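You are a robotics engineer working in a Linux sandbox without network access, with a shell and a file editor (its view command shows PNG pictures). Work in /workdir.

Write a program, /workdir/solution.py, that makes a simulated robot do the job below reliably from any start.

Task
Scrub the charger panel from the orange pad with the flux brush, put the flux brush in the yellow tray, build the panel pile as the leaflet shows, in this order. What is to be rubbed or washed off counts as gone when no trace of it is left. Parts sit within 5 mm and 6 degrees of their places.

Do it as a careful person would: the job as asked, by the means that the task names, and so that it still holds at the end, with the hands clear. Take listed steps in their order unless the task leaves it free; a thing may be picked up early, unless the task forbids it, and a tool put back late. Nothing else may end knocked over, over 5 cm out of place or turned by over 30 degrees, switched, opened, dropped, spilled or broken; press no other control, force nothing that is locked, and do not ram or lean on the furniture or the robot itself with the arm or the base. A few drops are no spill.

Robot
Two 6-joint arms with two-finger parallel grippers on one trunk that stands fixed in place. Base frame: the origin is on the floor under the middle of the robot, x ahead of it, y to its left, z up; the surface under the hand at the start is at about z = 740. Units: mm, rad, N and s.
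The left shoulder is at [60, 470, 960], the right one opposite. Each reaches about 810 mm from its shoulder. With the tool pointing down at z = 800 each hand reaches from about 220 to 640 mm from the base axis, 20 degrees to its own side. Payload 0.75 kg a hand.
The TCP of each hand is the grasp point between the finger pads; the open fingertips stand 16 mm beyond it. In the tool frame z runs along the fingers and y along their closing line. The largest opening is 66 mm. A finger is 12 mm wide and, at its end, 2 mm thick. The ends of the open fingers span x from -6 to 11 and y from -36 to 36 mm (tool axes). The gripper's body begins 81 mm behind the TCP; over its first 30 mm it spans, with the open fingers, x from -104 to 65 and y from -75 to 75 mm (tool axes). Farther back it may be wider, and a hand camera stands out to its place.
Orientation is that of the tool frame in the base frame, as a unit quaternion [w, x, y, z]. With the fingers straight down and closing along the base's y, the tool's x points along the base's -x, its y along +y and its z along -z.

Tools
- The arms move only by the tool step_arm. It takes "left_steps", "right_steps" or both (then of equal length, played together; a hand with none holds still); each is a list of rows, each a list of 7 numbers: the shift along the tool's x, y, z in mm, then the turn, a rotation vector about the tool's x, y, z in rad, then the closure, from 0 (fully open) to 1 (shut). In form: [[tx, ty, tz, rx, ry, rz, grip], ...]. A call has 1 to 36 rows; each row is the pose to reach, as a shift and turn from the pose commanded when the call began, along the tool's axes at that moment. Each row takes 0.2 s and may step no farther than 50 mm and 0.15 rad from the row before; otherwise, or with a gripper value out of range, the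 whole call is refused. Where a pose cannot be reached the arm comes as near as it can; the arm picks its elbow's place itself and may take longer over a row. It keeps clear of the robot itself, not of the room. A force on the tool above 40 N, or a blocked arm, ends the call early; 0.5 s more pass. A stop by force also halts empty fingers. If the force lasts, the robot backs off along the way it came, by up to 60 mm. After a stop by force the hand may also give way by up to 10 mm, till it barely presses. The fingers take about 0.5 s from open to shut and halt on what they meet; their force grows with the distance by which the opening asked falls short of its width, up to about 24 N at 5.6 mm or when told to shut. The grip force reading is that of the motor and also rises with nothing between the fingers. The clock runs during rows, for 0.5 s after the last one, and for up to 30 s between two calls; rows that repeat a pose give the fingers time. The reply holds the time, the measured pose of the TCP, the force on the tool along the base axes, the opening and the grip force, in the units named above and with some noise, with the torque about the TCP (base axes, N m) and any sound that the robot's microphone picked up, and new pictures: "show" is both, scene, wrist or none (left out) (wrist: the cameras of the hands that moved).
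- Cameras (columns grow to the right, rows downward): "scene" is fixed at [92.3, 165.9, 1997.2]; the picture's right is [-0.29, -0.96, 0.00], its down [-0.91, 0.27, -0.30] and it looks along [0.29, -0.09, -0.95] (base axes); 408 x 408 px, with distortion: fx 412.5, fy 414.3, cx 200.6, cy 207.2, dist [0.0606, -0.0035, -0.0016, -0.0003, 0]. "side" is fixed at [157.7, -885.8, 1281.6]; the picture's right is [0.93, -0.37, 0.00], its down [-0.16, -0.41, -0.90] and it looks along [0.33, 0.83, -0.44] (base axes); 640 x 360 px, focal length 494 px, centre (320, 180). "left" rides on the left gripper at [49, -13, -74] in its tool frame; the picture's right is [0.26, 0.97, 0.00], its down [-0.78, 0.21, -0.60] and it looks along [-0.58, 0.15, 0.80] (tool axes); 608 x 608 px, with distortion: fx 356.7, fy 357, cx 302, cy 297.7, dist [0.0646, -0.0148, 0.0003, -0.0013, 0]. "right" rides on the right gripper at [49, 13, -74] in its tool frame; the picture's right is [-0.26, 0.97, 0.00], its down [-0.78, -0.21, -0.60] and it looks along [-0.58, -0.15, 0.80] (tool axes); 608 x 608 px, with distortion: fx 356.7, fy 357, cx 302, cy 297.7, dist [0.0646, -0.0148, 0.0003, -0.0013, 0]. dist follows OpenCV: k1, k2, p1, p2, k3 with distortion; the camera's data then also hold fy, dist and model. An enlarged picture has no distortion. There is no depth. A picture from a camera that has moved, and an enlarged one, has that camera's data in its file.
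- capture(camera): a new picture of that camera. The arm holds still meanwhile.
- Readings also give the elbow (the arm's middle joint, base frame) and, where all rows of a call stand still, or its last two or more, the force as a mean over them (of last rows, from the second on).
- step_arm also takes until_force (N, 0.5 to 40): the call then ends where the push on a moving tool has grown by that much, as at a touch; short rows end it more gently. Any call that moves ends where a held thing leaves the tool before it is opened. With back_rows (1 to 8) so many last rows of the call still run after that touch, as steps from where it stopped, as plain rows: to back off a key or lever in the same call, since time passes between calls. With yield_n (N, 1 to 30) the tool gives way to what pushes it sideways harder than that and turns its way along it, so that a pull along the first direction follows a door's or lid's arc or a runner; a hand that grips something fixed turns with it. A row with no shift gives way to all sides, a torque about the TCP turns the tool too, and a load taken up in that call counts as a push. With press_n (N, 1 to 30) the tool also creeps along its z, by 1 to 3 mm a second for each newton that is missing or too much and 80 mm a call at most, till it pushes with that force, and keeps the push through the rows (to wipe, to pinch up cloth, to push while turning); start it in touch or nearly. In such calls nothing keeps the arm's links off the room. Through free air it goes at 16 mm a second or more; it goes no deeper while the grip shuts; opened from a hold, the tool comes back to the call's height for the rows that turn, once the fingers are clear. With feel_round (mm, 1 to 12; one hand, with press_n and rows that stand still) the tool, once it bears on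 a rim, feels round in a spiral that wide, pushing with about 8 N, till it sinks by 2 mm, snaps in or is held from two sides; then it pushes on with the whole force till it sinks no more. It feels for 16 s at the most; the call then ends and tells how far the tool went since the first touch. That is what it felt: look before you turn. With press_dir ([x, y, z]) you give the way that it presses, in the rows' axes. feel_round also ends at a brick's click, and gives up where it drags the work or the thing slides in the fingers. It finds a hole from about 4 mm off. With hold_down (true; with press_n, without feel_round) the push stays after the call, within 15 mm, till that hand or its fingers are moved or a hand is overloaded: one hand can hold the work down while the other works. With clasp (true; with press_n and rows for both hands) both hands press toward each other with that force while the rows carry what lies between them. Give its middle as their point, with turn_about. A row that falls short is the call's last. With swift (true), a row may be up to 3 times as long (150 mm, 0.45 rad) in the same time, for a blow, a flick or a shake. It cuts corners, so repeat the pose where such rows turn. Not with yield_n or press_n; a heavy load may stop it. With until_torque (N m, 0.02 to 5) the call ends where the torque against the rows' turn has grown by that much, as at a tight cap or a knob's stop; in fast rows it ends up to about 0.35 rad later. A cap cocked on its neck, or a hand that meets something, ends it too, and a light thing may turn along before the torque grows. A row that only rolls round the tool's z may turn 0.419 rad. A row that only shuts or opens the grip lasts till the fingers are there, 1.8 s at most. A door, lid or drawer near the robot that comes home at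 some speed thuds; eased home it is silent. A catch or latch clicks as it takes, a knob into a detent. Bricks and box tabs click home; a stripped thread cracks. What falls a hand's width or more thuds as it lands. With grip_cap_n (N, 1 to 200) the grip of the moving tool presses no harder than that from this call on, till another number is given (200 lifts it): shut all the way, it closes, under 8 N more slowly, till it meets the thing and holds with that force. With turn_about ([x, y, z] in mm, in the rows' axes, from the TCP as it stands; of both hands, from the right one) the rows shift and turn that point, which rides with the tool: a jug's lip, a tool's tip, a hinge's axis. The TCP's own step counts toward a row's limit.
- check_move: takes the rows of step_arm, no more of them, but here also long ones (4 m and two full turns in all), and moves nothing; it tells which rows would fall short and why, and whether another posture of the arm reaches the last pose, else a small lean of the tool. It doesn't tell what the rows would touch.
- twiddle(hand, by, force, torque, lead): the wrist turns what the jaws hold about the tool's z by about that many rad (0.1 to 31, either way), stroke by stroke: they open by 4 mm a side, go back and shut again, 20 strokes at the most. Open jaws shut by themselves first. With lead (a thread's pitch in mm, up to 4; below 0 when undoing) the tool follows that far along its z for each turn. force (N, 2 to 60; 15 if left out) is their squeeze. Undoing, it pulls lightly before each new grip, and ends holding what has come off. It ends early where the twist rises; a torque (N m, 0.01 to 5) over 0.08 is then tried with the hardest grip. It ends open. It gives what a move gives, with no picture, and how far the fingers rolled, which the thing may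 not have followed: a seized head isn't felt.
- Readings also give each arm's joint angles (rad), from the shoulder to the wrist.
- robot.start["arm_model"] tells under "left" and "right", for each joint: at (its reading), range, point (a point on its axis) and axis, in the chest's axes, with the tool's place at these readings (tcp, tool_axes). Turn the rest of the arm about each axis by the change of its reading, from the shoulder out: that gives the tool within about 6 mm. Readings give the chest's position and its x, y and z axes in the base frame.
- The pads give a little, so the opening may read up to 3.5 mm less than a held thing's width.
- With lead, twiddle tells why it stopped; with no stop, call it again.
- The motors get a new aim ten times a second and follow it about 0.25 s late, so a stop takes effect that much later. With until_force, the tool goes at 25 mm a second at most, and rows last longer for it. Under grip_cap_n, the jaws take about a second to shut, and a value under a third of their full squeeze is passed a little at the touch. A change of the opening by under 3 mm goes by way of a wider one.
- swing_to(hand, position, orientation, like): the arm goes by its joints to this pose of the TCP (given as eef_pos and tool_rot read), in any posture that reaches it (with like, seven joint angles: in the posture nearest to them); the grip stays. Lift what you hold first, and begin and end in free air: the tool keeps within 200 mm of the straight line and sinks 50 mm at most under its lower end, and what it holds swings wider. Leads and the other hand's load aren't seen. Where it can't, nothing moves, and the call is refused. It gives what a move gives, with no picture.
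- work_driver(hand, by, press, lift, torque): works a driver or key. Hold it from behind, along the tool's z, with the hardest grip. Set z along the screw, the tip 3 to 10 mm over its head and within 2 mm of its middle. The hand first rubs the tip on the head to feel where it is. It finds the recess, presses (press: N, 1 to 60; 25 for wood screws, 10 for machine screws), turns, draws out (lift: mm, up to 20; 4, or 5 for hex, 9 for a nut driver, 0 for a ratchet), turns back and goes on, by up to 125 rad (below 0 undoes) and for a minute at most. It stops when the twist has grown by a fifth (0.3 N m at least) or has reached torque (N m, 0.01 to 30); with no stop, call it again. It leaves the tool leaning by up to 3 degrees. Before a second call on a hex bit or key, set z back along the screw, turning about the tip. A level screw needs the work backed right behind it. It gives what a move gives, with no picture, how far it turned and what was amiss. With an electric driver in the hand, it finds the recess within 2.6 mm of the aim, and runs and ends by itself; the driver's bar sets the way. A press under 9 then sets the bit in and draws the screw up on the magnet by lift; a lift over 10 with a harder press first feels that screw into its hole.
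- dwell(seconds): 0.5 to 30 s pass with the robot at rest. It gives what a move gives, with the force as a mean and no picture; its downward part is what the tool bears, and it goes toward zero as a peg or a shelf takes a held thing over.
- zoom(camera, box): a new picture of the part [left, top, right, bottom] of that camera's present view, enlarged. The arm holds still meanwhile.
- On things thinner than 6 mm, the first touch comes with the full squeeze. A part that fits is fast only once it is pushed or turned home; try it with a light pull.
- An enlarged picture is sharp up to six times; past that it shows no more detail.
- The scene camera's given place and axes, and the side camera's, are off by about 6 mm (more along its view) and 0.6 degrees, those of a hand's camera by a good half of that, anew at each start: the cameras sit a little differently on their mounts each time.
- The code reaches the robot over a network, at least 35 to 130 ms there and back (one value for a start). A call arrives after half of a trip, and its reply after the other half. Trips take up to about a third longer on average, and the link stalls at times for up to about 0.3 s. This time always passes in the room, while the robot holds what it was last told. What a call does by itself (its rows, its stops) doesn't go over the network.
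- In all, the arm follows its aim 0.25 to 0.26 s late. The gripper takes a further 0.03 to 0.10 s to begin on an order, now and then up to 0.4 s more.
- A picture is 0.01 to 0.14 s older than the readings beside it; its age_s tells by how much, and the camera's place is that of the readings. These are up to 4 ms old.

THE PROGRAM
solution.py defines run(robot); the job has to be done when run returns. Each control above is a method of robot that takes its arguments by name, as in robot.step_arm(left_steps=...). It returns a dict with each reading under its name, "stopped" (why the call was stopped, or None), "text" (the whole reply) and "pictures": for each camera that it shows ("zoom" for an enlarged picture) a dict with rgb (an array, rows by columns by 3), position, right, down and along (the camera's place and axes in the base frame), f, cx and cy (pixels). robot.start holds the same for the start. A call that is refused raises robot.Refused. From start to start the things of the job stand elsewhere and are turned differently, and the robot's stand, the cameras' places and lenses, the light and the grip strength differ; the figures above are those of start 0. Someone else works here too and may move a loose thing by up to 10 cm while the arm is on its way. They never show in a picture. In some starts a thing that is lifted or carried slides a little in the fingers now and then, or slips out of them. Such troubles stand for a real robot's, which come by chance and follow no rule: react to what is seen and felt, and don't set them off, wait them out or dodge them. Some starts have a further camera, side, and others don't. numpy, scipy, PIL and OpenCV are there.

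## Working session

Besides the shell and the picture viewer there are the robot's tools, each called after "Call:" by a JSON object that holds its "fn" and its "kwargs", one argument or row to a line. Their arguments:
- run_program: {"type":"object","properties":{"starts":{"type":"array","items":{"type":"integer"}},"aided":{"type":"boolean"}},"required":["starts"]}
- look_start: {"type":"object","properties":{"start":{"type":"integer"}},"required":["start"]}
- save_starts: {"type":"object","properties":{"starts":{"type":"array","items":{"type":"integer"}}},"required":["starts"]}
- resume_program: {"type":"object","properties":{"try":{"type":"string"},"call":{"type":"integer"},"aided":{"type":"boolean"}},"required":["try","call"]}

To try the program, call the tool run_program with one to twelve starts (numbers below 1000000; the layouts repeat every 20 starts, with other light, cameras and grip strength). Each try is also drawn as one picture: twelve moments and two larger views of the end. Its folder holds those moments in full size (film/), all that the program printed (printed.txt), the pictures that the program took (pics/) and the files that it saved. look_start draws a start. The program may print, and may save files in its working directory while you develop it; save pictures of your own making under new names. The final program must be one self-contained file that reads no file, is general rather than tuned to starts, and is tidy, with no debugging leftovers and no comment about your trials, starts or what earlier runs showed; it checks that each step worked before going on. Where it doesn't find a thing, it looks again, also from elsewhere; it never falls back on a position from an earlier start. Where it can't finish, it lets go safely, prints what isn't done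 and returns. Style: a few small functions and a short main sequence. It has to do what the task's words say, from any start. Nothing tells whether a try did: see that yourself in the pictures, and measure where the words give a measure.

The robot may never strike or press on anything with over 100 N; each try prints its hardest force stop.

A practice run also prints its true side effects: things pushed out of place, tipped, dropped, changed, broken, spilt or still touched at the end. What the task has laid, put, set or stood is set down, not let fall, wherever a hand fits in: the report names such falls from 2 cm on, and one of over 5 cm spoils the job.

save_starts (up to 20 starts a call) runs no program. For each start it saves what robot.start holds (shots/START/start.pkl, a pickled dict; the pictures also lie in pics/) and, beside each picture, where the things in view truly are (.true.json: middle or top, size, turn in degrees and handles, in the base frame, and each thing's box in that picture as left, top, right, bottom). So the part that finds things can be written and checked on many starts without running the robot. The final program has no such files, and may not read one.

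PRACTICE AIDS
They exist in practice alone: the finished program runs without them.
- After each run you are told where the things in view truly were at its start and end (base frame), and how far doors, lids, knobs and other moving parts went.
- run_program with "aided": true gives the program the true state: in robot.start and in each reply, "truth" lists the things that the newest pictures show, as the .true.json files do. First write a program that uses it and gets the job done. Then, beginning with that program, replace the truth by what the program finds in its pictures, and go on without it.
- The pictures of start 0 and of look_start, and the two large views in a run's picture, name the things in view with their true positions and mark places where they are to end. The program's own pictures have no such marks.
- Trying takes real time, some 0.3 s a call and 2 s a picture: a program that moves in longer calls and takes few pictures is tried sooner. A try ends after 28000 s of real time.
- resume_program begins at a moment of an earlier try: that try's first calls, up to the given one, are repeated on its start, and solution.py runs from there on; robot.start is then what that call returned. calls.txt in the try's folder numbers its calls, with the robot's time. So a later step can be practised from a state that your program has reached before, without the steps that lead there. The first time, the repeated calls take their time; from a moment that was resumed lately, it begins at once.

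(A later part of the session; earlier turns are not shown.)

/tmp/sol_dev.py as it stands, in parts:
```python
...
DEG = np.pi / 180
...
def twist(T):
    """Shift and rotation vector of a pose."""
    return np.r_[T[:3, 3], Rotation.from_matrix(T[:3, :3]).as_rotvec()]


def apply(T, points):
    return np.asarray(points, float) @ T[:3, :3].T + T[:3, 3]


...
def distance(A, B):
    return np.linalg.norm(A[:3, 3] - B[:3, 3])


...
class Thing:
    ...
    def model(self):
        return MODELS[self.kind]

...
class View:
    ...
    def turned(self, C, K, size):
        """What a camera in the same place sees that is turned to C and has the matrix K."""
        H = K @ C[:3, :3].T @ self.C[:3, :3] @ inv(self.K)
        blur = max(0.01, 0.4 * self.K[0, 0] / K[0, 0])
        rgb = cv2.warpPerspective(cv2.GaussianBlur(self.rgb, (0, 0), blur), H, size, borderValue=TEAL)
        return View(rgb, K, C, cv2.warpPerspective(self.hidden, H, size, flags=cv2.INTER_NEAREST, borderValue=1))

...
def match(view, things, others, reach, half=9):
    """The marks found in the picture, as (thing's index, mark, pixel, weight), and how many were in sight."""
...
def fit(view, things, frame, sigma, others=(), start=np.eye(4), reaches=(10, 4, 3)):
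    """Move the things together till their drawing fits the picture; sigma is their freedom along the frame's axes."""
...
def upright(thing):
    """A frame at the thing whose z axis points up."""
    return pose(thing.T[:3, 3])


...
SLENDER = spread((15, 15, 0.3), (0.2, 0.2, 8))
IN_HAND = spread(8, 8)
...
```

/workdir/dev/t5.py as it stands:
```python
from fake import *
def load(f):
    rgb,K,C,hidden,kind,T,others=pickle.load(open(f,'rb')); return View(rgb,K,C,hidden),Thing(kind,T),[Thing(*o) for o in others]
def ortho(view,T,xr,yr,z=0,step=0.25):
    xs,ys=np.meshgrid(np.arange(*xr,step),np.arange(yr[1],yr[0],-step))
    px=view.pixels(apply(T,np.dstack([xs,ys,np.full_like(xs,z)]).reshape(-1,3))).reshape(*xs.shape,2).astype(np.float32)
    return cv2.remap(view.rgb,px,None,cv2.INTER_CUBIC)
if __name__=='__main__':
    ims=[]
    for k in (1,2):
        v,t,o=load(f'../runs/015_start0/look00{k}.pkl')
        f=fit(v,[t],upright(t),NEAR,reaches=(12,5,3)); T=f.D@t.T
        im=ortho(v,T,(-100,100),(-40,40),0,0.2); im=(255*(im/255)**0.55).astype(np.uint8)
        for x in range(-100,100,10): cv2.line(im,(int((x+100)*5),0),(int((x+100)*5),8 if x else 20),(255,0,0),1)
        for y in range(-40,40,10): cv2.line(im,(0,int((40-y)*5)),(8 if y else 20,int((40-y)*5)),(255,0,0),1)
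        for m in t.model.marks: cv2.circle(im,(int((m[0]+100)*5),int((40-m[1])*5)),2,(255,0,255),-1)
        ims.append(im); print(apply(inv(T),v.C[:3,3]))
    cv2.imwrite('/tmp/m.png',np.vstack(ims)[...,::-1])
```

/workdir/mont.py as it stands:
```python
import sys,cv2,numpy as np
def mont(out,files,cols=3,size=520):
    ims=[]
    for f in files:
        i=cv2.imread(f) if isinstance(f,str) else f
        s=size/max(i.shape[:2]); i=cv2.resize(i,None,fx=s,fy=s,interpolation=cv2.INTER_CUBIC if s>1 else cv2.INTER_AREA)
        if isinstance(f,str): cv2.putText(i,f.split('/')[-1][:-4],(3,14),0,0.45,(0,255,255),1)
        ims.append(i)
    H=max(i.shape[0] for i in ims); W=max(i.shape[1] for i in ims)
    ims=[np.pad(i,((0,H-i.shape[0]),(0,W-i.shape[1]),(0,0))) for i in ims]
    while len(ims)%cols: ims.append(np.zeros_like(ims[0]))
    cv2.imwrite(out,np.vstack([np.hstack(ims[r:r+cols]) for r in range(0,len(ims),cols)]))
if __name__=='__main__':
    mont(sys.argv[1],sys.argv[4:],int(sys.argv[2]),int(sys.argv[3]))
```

View /tmp/m.png

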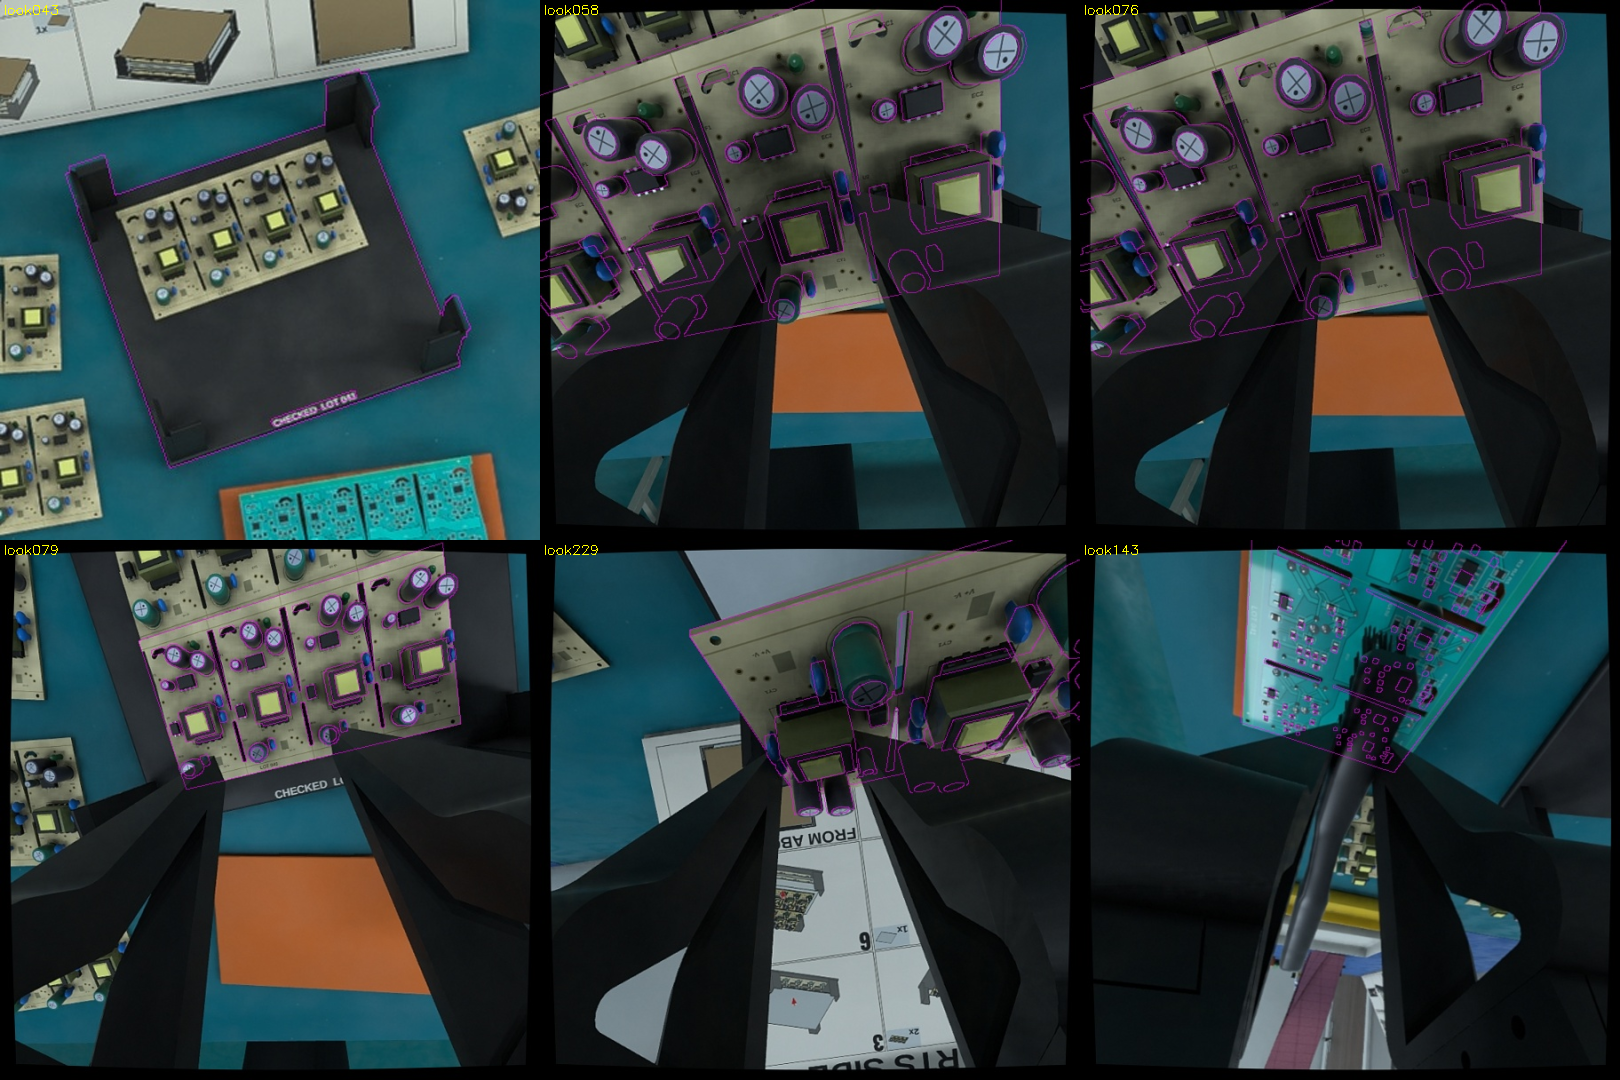

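```bash
cd /workdir; grep -E "carrier|^off" runs/033_start31/printed.txt | cut -c1-100 | sed -n 1,48p | awk '{printf "%s | ", $0; if (NR%2==0) print ""}'; cat dev/t14.py | head -20
```

```text
look 1 carrier 46/46 [0. 0. 0. 0. 0. 0.] | look 41 carrier 25/25 [-0.5  0.6 -0.  -0.  -0.  -0.4] | 
look 43 carrier 46/46 [-0.2 -0.   0.  -0.  -0.  -0.4] | off panel [-2.43  0.71 -0.   -0.    0.    0.48] | 
look 57 carrier 32/32 [-0.2  0.5  0.  -0.  -0.  -0.1] | look 60 carrier 125/125 [ 0. -0.  0. -0. -0.  0.] | 
look 75 carrier 32/32 [-0.2  0.5  0.  -0.  -0.  -0.1] | look 77 carrier 119/125 [-0. -0.  0. -0. -0.  0.] | 
off panel [-2.28  6.88  0.   -0.    0.    0.21] | look 82 carrier 33/33 [-0.   0.2  0.  -0.  -0.  -0.1] | 
look 84 carrier 125/125 [ 0. -0.  0. -0. -0. -0.] | off panel [-1.92  2.94  0.   -0.    0.    0.23] | 
look 89 carrier 33/33 [-0.   0.3  0.  -0.  -0.  -0.1] | look 91 carrier 120/125 [ 0.1  0.1  0.  -0.  -0.  -0. ] | 
off panel [-2.47  4.61  0.   -0.    0.    0.26] | look 96 carrier 33/33 [ 0.2  0.3  0.  -0.  -0.  -0. ] | 
look 98 carrier 124/125 [ 0.7  0.2  0.  -0.  -0.  -0.2] | off panel [-0.54  3.35 -0.   -0.    0.    0.23] | 
look 103 carrier 33/33 [-0.8  0.1  0.  -0.  -0.   0.1] | look 105 carrier 125/125 [-0.   0.1  0.  -0.  -0.   0. ] | 
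off panel [-0.61  3.31 -0.   -0.    0.   -0.16] | look 110 carrier 33/33 [-0.7  0.1  0.  -0.  -0.   0.1] | 
look 112 carrier 123/125 [ 0.  0.  0. -0. -0. -0.] | off panel [-1.89  4.22  0.   -0.    0.    0.31] | 
look 114 carrier 123/125 [-0.1 -0.   0.  -0.  -0.   0. ] | look 127 carrier 33/33 [-0.4  0.1  0.  -0.  -0.   0.1] | 
look 129 carrier 123/125 [ 0.4  0.1  0.  -0.  -0.  -0.1] | off panel [-0.95  3.92 -0.   -0.    0.    0.22] | 
look 134 carrier 33/33 [-0.7  0.   0.  -0.  -0.   0.2] | look 136 carrier 118/125 [ 0.5  0.2  0.  -0.  -0.  -0.1] | 
off panel [-2.77  5.52  0.    0.    0.    0.51] | look 141 carrier 33/33 [-1.3 -0.2  0.  -0.  -0.   0.2] | 
look 143 carrier 119/125 [ 0.1  0.1  0.  -0.   0.  -0. ] | off panel [-0.87  4.7  -0.    0.    0.    0.18] | 
look 148 carrier 33/33 [-1.2 -0.2  0.  -0.  -0.   0.2] | look 150 carrier 121/125 [ 0.3  0.1  0.  -0.   0.  -0. ] | 
off panel [-2.04  3.2  -0.    0.    0.    0.07] | look 155 carrier 33/33 [-1.6 -0.4  0.  -0.  -0.   0.3] | 
look 157 carrier 112/125 [ 0.3  0.   0.  -0.   0.  -0. ] | off panel [-1.86  4.3  -0.    0.    0.    0.26] | 
look 162 carrier 33/33 [-1.4 -0.3  0.  -0.  -0.   0.3] | look 164 carrier 112/125 [ 1.2  0.2  0.  -0.   0.   0.1] | 
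off panel [-0.55  2.2  -0.    0.    0.    0.32] | look 167 carrier 19/19 [-3.9 -0.6  0.  -0.   0.   0.7] | 
look 170 carrier 42/42 [-3.7 -0.7  0.  -0.  -0.   0.4] | off separator [-0.17 -1.16  0.   -0.   -0.    0.27] | 
look 175 carrier 25/25 [ 0.1  0.4  0.   0.  -0.  -0.1] | look 178 carrier 69/69 [ 0.1  0.1  0.  -0.  -0.   0. ] | 
from t5 import *
def haze_of(view,T):
    grid = np.mgrid[-79.75:80:0.5, -31.75:38:0.5].transpose(1, 2, 0)
    pixels = np.float32(view.pixels(apply(T, level(grid.reshape(-1, 2), 0)))).reshape(grid.shape)
    boards = np.float32(cv2.remap(view.rgb, pixels, None, cv2.INTER_LINEAR)).reshape(4, 80, -1, 3)
    plain = (boards[..., 1].min(0) > 0.6 * np.median(boards[..., 1])) & (boards.max((0, 3)) < 250)
    plain[:5] = plain[-5:] = False
    smooth = np.array([cv2.GaussianBlur(board * plain[..., None], (0, 0), 5) for board in boards]) + 3
    tints = smooth[..., :2] / smooth[..., 2:]
    return ((tints - tints.min(0)) * [1, 3]).min(-1).reshape(grid.shape[:2])
if __name__=='__main__':
    rows=[]
    for f in sys.argv[1:]:
        v,t,o=load(f); r=fit(v,[t],upright(t),ON_BENCH,reaches=(8,4,3)); T=r.D@t.T
        h=haze_of(v,T); print(f,r.good,r.visible,h.max().round(3),np.array(np.unravel_index(h.argmax(),h.shape))/2-[80,32])
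        im=ortho(v,T,(-80,80),(-43,43),0,0.3); hh=np.zeros((172,320),np.uint8); hh[10:150]=np.clip(h.T[::-1]*2000,0,255)
        rows.append(np.hstack([im,np.dstack([cv2.resize(hh,im.shape[1::-1])]*3)]))
    cv2.imwrite('/tmp/m.png',np.vstack(rows)[...,::-1])
```

```bash
cd /workdir; R=runs/033_start31; S=runs/033_start23; grep -B3 "over goal" $S/printed.txt | grep carrier | cut -c1-30 | tr '\n' ' '; python mont.py /tmp/m.png 4 400 $R/look041.jpg $R/look057.jpg $R/look082.jpg $R/look175.jpg $(grep -B3 "over goal" $S/printed.txt | grep carrier | awk '{printf "runs/033_start23/look%03d.jpg ", $2}' | cut -d' ' -f1,4,5,6,7,8,9,10)
```

```text
look 41 carrier 23/25 [-0.2  0 look 48 carrier 23/24 [-0.3  0 look 55 carrier 23/25 [-0.3  0 look 62 carrier 25/27 [-0.1  0 look 84 carrier 25/25 [ 0.   0 look 91 carrier 29/29 [ 0.   0 look 109 carrier 21/21 [ 0.    look 116 carrier 21/21 [-0.1   look 123 carrier 19/21 [-0.1 - look 130 carrier 21/22 [-0.2   
```

View /tmp/m.png

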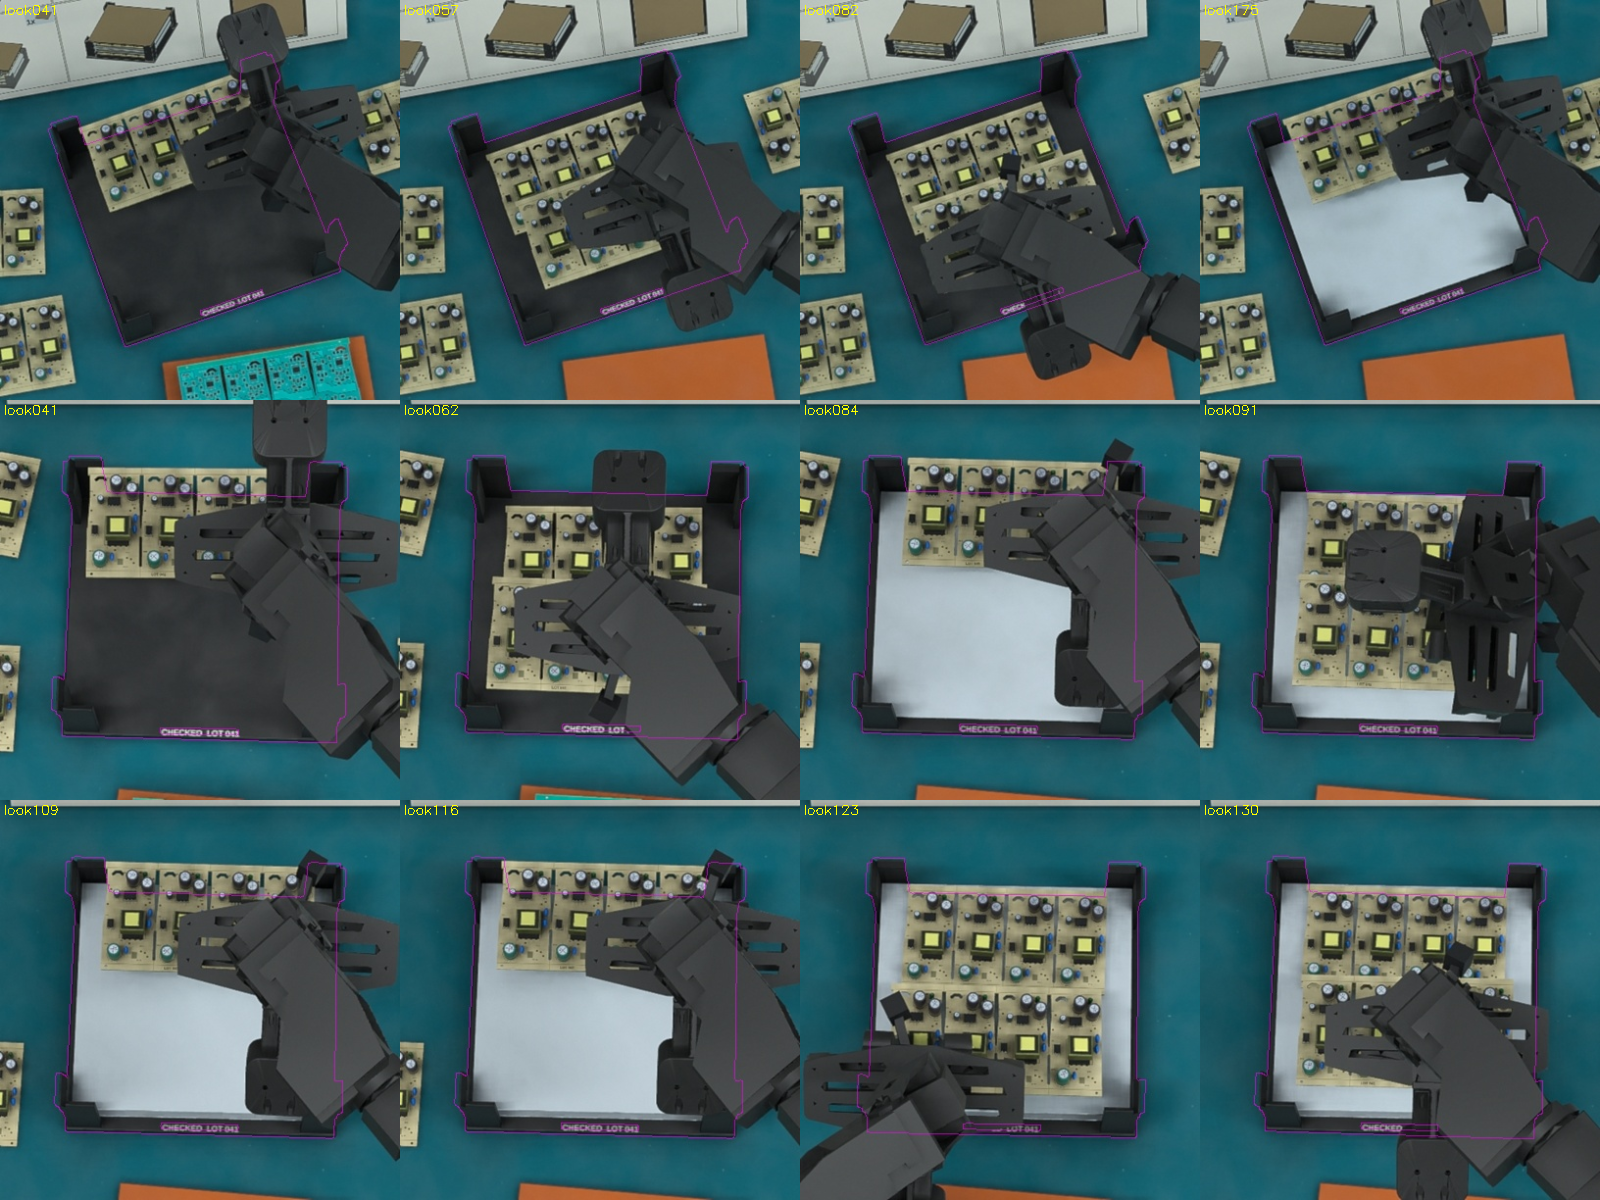

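```bash
cd /workdir/dev; cat t5.py | head -12; cat > t20.py <<'EOF'
from t5 import *
import glob,re
def reduced(view,point,res):
    k=np.clip(view.K[0,0]/np.linalg.norm(point-view.C[:3,3])/res,1,2.6)
    K=view.K.copy(); K[:2]/=k
    return view.turned(view.C,K,(int(view.rgb.shape[1]/k),int(view.rgb.shape[0]/k))),k
rows=[]
for run in sys.argv[1:]:
    for line in open(f'/workdir/runs/{run}/printed.txt'):
        m=re.match(r'look (\d+) (\w+) (\d+)/(\d+)',line)
        if not m: continue
        n,kind,g,vis=int(m[1]),m[2],int(m[3]),int(m[4])
        if vis==0 or g/vis>0.72 or kind not in('panel','brush'): continue
        v,t,o=load(f'/workdir/runs/{run}/look{n:03d}.pkl')
        if v.rgb.shape[0]<600: continue
        o=[x for x in o if distance(x.T,t.T)<260 and x.kind!='leaflet']
        out=f'{run} {n} {kind} {g}/{vis}'
        near=apply(t.T,t.model.marks); near=near[np.argsort(np.linalg.norm(near-v.C[:3,3],axis=1))[len(near)//4]]
        for res in (9,2.4,1.9,1.5):
            w,k=reduced(v,near,res)
            r=fit(w,[t],upright(t),IN_HAND if kind=='panel' else SLENDER,o,reaches=(12,5,3) if res>5 else (8,4,3))
            T=r.D@t.T; out+=f' | {k:.1f} {r.good}/{r.visible} {(T[:3,3]-t.T[:3,3]).round(1)} {np.linalg.norm(twist(r.D)[3:])/DEG:.1f}'
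        rows.append(out)
for r in rows[::max(1,len(rows)//26)]: print(re.sub(' +',' ',r))
EOF
python t20.py 033_start31 033_start23 033_start30 031_start21
```

```text
from fake import *
def load(f):
    rgb,K,C,hidden,kind,T,others=pickle.load(open(f,'rb')); return View(rgb,K,C,hidden),Thing(kind,T),[Thing(*o) for o in others]
def ortho(view,T,xr,yr,z=0,step=0.25):
    xs,ys=np.meshgrid(np.arange(*xr,step),np.arange(yr[1],yr[0],-step))
    px=view.pixels(apply(T,np.dstack([xs,ys,np.full_like(xs,z)]).reshape(-1,3))).reshape(*xs.shape,2).astype(np.float32)
    return cv2.remap(view.rgb,px,None,cv2.INTER_CUBIC)
if __name__=='__main__':
    ims=[]
    for k in (1,2):
        v,t,o=load(f'../runs/015_start0/look00{k}.pkl')
        f=fit(v,[t],upright(t),NEAR,reaches=(12,5,3)); T=f.D@t.T
033_start31 13 brush 14/23 | 1.0 14/23 [-0.3 -1.2 -0.4] 0.6 | 1.5 20/23 [-0. -0.8 -0.4] 0.1 | 1.9 20/21 [-0.1 -0.9 -0.3] 0.2 | 2.4 19/19 [-0.3 -1.1 -0.2] 0.3
033_start31 42 panel 10/18 | 1.0 10/18 [0.3 0.1 0.1] 0.3 | 1.6 9/13 [ 0.5 -0. -0. ] 0.2 | 2.0 9/11 [ 0.5 0.1 -0.4] 1.3 | 2.6 8/9 [ 0.4 0.2 -0.9] 1.7
033_start31 56 panel 17/28 | 1.0 17/28 [ 0.5 0. -0.2] 0.7 | 1.6 21/26 [0.6 0.1 0. ] 0.8 | 2.0 21/25 [0.5 0.1 0.2] 0.4 | 2.5 19/23 [0.4 0. 0.2] 0.5
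033_start31 58 panel 15/29 | 1.0 16/28 [ 0.4 -0.1 -0.4] 1.8 | 1.6 23/26 [0.2 0. 0.1] 0.3 | 2.0 20/24 [0. 0. 0.4] 0.6 | 2.5 20/23 [ 0. -0.1 0.5] 0.8
033_start31 59 panel 15/29 | 1.0 16/28 [ 0.4 -0.1 -0.4] 1.8 | 1.6 23/26 [0.2 0. 0.1] 0.3 | 2.0 20/24 [0. 0. 0.4] 0.6 | 2.5 20/23 [ 0. -0.1 0.5] 0.8
033_start31 70 panel 14/27 | 1.0 14/28 [-0.2 0. 0.3] 0.3 | 1.6 21/26 [-0.2 0.1 0.5] 0.6 | 2.0 20/24 [-0.3 0.1 0.6] 0.9 | 2.5 19/23 [-0.4 0. 0.7] 1.1
033_start31 71 panel 15/27 | 1.0 14/28 [-0.2 0. 0.3] 0.3 | 1.6 21/26 [-0.2 0.1 0.5] 0.6 | 2.0 20/24 [-0.3 0.1 0.6] 0.9 | 2.5 19/23 [-0.4 0. 0.7] 1.1
033_start31 76 panel 20/30 | 1.0 22/30 [-0. -0. 0.3] 0.5 | 1.6 25/29 [0. 0. 0.8] 1.3 | 2.0 24/25 [ 0. -0. 0.7] 1.3 | 2.5 21/21 [-0.4 -0.1 1. ] 2.8
033_start31 176 panel 11/22 | 1.0 12/22 [ 0.1 -0.1 0. ] 0.3 | 1.7 8/12 [ 0.4 -0.1 0. ] 0.6 | 2.1 7/12 [ 0.2 -0. -0.2] 0.9 | 2.6 9/12 [-0.4 0.2 -0.4] 1.6
033_start31 177 panel 12/23 | 1.0 12/22 [ 0.1 -0.1 0. ] 0.3 | 1.7 8/12 [ 0.4 -0.1 0. ] 0.6 | 2.1 7/12 [ 0.2 -0. -0.2] 0.9 | 2.6 9/12 [-0.4 0.2 -0.4] 1.6
033_start31 191 panel 15/21 | 1.0 15/21 [ 0.3 -0.1 0.1] 0.6 | 1.6 9/12 [ 0.3 -0.1 0.2] 0.5 | 2.1 10/12 [ 0.4 -0.1 -0.2] 0.5 | 2.6 9/12 [-0.1 0.1 -0.3] 1.0
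033_start31 195 panel 26/37 | 1.0 26/37 [ 0. 0.3 -0.6] 0.2 | 1.5 32/34 [-0.2 0.2 -0.5] 0.4 | 1.8 31/34 [-0. 0.2 -0.7] 0.3 | 2.3 29/31 [-0.2 0.2 -0.7] 0.4
033_start31 196 panel 7/17 | 1.0 7/17 [ 1. 1.8 -0.3] 1.5 | 1.6 9/14 [-0.2 1.2 0.3] 0.7 | 2.1 8/12 [-0.1 1.1 0. ] 0.5 | 2.6 8/11 [-0.3 1.1 0. ] 0.4
033_start31 197 panel 8/18 | 1.0 7/17 [ 1. 1.8 -0.3] 1.5 | 1.6 9/14 [-0.2 1.2 0.3] 0.7 | 2.1 8/12 [-0.1 1.1 0. ] 0.5 | 2.6 8/11 [-0.3 1.1 0. ] 0.4
033_start31 207 panel 8/20 | 1.0 8/20 [0.1 1.2 0.3] 2.1 | 1.6 9/13 [-0.1 1.1 0.4] 0.6 | 2.1 9/12 [-0.2 1.2 0.1] 0.4 | 2.6 8/11 [-0.4 1.1 0. ] 0.8
033_start31 208 panel 9/21 | 1.0 8/20 [0.1 1.2 0.3] 2.1 | 1.6 9/13 [-0.1 1.1 0.4] 0.6 | 2.1 9/12 [-0.2 1.2 0.1] 0.4 | 2.6 8/11 [-0.4 1.1 0. ] 0.8
033_start31 218 panel 9/19 | 1.0 9/19 [-0.2 1.2 0.1] 2.8 | 1.6 9/13 [-0.2 1.1 0.2] 0.9 | 2.1 9/12 [-0.2 1.1 0.3] 1.3 | 2.6 9/12 [-0.7 1.2 0.1] 0.4
033_start31 219 panel 8/19 | 1.0 9/19 [-0.2 1.2 0.1] 2.8 | 1.6 9/13 [-0.2 1.1 0.2] 0.9 | 2.1 9/12 [-0.2 1.1 0.3] 1.3 | 2.6 9/12 [-0.7 1.2 0.1] 0.4
033_start31 229 panel 10/19 | 1.0 10/19 [0. 1. 0.1] 2.4 | 1.6 8/12 [-0.3 1.1 0.7] 1.0 | 2.1 9/12 [-0.3 1.1 0.4] 0.7 | 2.6 8/11 [-0.7 1.2 0.2] 0.7
033_start31 230 panel 9/21 | 1.0 10/19 [0. 1. 0.1] 2.4 | 1.6 8/12 [-0.3 1.1 0.7] 1.0 | 2.1 9/12 [-0.3 1.1 0.4] 0.7 | 2.6 8/11 [-0.7 1.2 0.2] 0.7
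033_start31 240 panel 8/18 | 1.0 9/19 [0.4 1.7 0.2] 1.2 | 1.6 8/12 [-0.4 1. 0.8] 0.8 | 2.1 9/12 [-0.4 1.1 0.6] 0.7 | 2.6 8/11 [-0.7 1.1 0.3] 0.6
033_start31 241 panel 8/21 | 1.0 9/19 [0.4 1.7 0.2] 1.2 | 1.6 8/12 [-0.4 1. 0.8] 0.8 | 2.1 9/12 [-0.4 1.1 0.6] 0.7 | 2.6 8/11 [-0.7 1.1 0.3] 0.6
033_start23 42 panel 17/26 | 1.0 17/26 [-0.3 0.2 0.5] 0.5 | 1.5 16/23 [-0.7 0.3 0.7] 0.8 | 1.8 13/17 [-0.5 0.2 0.8] 0.9 | 2.3 13/14 [-0.5 -0. 0.9] 0.7
033_start23 47 panel 16/26 | 1.0 15/26 [ 0.6 -1.6 1.4] 1.4 | 1.5 15/23 [ 0.4 -1.6 1.5] 1.6 | 1.9 15/19 [ 0.4 -1.6 1.6] 1.8 | 2.4 13/14 [ 0.3 -1.8 1.6] 1.7
033_start23 49 panel 18/26 | 1.0 18/26 [-0.2 0. 0.1] 0.3 | 1.5 15/23 [-0.2 0. 0.1] 0.2 | 1.9 16/19 [-0.2 0. 0.1] 0.3 | 2.3 13/14 [-0.2 -0.2 0.2] 0.2
033_start23 54 panel 15/26 | 1.0 16/26 [-0.3 -0.1 2.9] 2.0 | 1.5 15/23 [-0.5 0. 3. ] 2.2 | 1.9 15/18 [-0.6 0.1 3.1] 2.7 | 2.4 13/14 [-0.6 -0.2 3.1] 2.1
033_start23 56 panel 16/26 | 1.0 16/26 [-0. 0. 0.] 0.1 | 1.5 15/23 [-0.4 0.1 0.2] 0.4 | 1.9 14/17 [-0.5 0. 0.3] 0.3 | 2.3 13/14 [-0.4 -0.1 0.3] 0.4
033_start30 119 panel 17/30 | 1.0 16/30 [-0.2 0.1 -0. ] 0.7 | 1.5 20/27 [-0. -0.1 -0.4] 0.9 | 1.9 18/25 [-0.1 -0.1 -0.5] 1.1 | 2.4 16/21 [-0.2 -0.2 -0.5] 0.9
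033_start30 147 panel 18/29 | 1.0 18/29 [ 0.6 -1. 0.3] 0.8 | 1.5 21/26 [ 0.5 -1.3 0.2] 0.6 | 1.9 20/23 [ 0.6 -1.3 0.3] 0.8 | 2.4 15/18 [ 0.2 -1.4 -0.2] 0.5
033_start30 149 panel 16/29 | 1.0 17/29 [ 0. -0.1 -0.2] 0.4 | 1.5 18/26 [-0.1 -0.2 -0.6] 0.9 | 1.9 16/22 [-0.3 -0.2 -0.6] 1.1 | 2.4 12/18 [-0.4 -0.3 -0.7] 1.2
031_start21 13 brush 13/24 | 1.0 13/24 [-0.1 -0.9 -0.1] 0.6 | 1.4 21/22 [ 0.5 -0.1 -0.2] 0.3 | 1.8 21/21 [ 0.4 -0.5 -0.1] 0.3 | 2.3 21/21 [ 0.3 -0.7 -0.1] 0.3
031_start21 14 brush 13/24 | 1.0 13/24 [-0.1 -0.9 -0.1] 0.6 | 1.4 21/22 [ 0.5 -0.1 -0.2] 0.3 | 1.8 21/21 [ 0.4 -0.5 -0.1] 0.3 | 2.3 21/21 [ 0.3 -0.7 -0.1] 0.3
031_start21 28 brush 13/24 | 1.0 13/24 [-0.5 -1.1 -0.1] 0.9 | 1.4 18/23 [ 0.1 -0.3 -0.1] 0.5 | 1.8 21/21 [ 0. -0.6 -0.1] 0.6 | 2.3 20/20 [-0.1 -0.8 -0.1] 0.6
031_start21 29 brush 13/24 | 1.0 13/24 [-0.5 -1.1 -0.1] 0.9 | 1.4 18/23 [ 0.1 -0.3 -0.1] 0.5 | 1.8 21/21 [ 0. -0.6 -0.1] 0.6 | 2.3 20/20 [-0.1 -0.8 -0.1] 0.6
031_start21 42 brush 13/23 | 1.0 13/23 [-0.8 -1.7 -0.1] 0.7 | 1.4 20/23 [-0.2 -1. -0.1] 0.2 | 1.8 21/21 [-0.3 -1.2 -0.1] 0.3 | 2.3 19/19 [-0.4 -1.4 -0.1] 0.3
031_start21 57 panel 20/32 | 1.0 20/32 [ 0.9 -0.1 -0.2] 0.6 | 1.5 20/31 [ 0.8 -0.2 -0.2] 1.2 | 1.9 20/29 [ 0.4 -0.4 -0.5] 1.4 | 2.4 19/22 [ 0.2 -0.4 -0.6] 1.2
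031_start21 77 panel 20/32 | 1.0 20/32 [-0.4 0.3 -1.1] 2.6 | 1.5 22/31 [-0.4 0.1 -1.2] 2.6 | 1.9 21/28 [-0.5 -0. -1.3] 2.7 | 2.4 18/24 [-0.6 0.1 -1.3] 2.9
```

```bash
cd /workdir; R=runs/033_start30; sed -n '/===== step 1/,/Trouble/p' $R/printed.txt | grep -E "snap|width|touch|scrubbed|met|Trouble" | cut -c1-100 | tr '\n' '|' | sed 's/  */ /g'; echo; grep -E "^width" $R/printed.txt | head -9 | tr '\n' ' '
```

```text
width 10.7|snap 14|brush met t=138 off [-0.1 0.4 -0.6 0.1 0. -0.1] F [2.3, -2.1, -6.8]|snap 15|snap 16|width 12.9|snap 17|touch -1 t=155 off [ 0.8 1. 0.7 -0.2 -0.2 -0.2] F [-3.8, 4.0, 5.4]|touch 1 t=156 off [ 1.5 0.1 2.1 -0.3 0.1 0.1] F [-6.6, 7.8, 6.6]|touch 3 t=157 off [ 1.9 -1.3 4.5 -0.5 -0.3 0.1] F [-4.6, 6.9, 8.5]|snap 19|scrubbed t=172 off [-2.4 1.1 2.7 -0.4 -0.4 -0.5] F [-7.2, 6.7, 7.1]|touch -1 t=179 off [ 0.6 -1.2 1. -0.2 -0.2 -0.1] F [-3.5, 4.2, 4.6]|touch 1 t=180 off [ 1. -1.5 2.5 -0.5 -0. 0.4] F [-2.6, 1.1, 4.7]|touch 3 t=182 off [ 1.4 -2.1 3.7 -0.3 -0.5 -0.3] F [-7.0, 6.2, 7.9]|snap 21|scrubbed t=196 off [-1. -1.4 3.8 -0.5 -0.3 -0.2] F [-6.9, 6.1, 7.0]|touch -1 t=201 off [-0.2 -0.2 0.4 0. -0.1 -0.1] F [-5.0, 6.2, 6.4]|touch 1 t=202 off [ 1.2 -1.5 2.7 -0.3 -0.2 0.1] F [-5.3, 5.7, 6.1]|snap 23|scrubbed t=216 off [ 1.1 -1. 3.2 -0. -0.2 -0.5] F [-6.1, 4.5, 5.8]|touch -1 t=230 off [ 0.5 -0.7 3.1 -0.2 0.1 0. ] F [1.6, 0.6, 5.5]|snap 26|scrubbed t=244 off [-0.7 -3. 1.8 -0.4 -0.2 -0.4] F [-7.3, 6.7, 6.0]|touch -1 t=260 off [ 1.9 -2.6 4.3 -0.6 -0.2 0.2] F [-5.9, 6.4, 9.2]|snap 29|scrubbed t=275 off [-0.2 -3. 3.3 -0.5 -0.2 -0.3] F [-6.8, 5.6, 7.0]|touch -1 t=283 off [ 1.8 -1.3 5.3 -0.2 -0.4 0. ] F [-6.2, 5.9, 6.7]|snap 31|scrubbed t=298 off [ 0.5 -2.9 2.3 -0.2 -0.2 -0.2] F [-6.5, 6.2, 4.2]|touch -1 t=308 off [ 3.2 -3.2 4.4 -0.5 0.1 0.6] F [-6.4, 6.9, 11.9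]|snap 33|scrubbed t=323 off [-1.4 -4.5 2.5 -0.8 0. -0.3] F [-7.6, 6.0, 7.6]|snap 34|brush met t=346 off [ 3.7 -4. 0.1 0. -0.2 -0.3] F [0.1, -6.4, 0.5]|snap 35|snap 36|width 0.0|Trouble: the fingers missed the brush.|width 22.5|width 22.6|width 2.9|snap 167|The panel is scrubbed, the brush lies in the tray and the pile is built.|
width 10.7 width 12.9 width 0.0 width 0.0 width 0.0 width 0.0 width 10.9 width 10.9 width 22.5 
```

```bash
cd /workdir; R=runs/033_start30; python mont.py /tmp/m.png 4 400 $R/look015.jpg $R/look016.jpg $R/look019.jpg $R/look023.jpg $R/look033.jpg $R/look034.jpg $R/look035.jpg $R/look036.jpg
```

```text
(no output)
```

View /tmp/m.png

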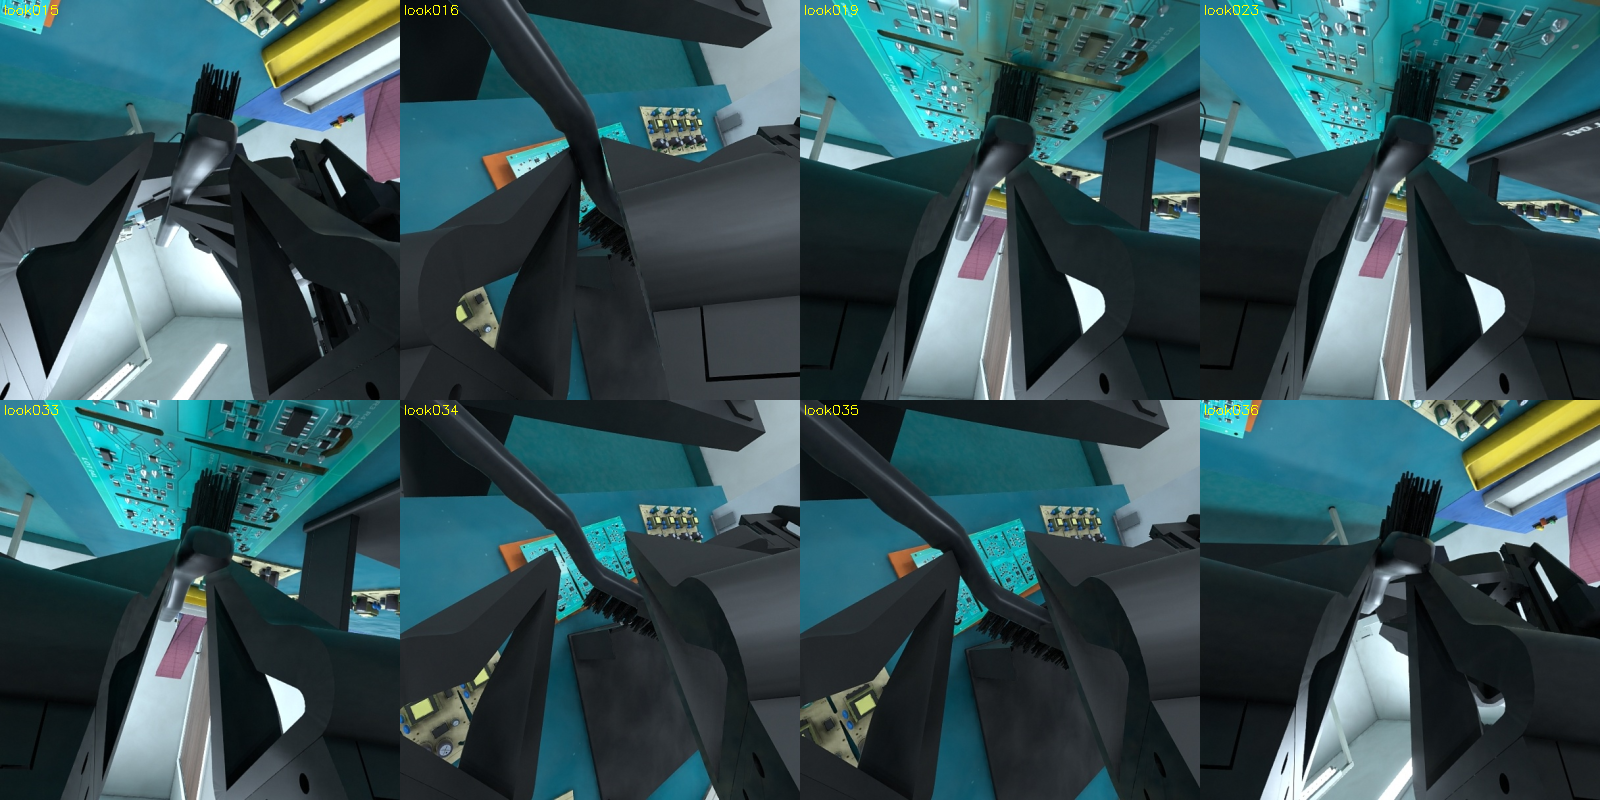

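```bash
cd /workdir/dev; F=""; for r in 033_start26 033_start30 033_start31; do for n in $(grep -B1 "^haze" ../runs/$r/printed.txt | grep look | awk '{print $2}' | sed -n '1p;2p'); do F="$F ../runs/$r/look$(printf %03d $n).pkl"; done; done; python t14.py $F
```

```text
../runs/033_start26/look025.pkl 59 59 0.047 [-72.5  35. ]
../runs/033_start26/look059.pkl 59 59 0.061 [-71.5  37.5]
../runs/033_start30/look024.pkl 59 59 0.062 [-70.  36.]
../runs/033_start30/look027.pkl 59 59 0.038 [-69.5  35. ]
../runs/033_start31/look024.pkl 59 59 0.051 [-71.5  37.5]
```

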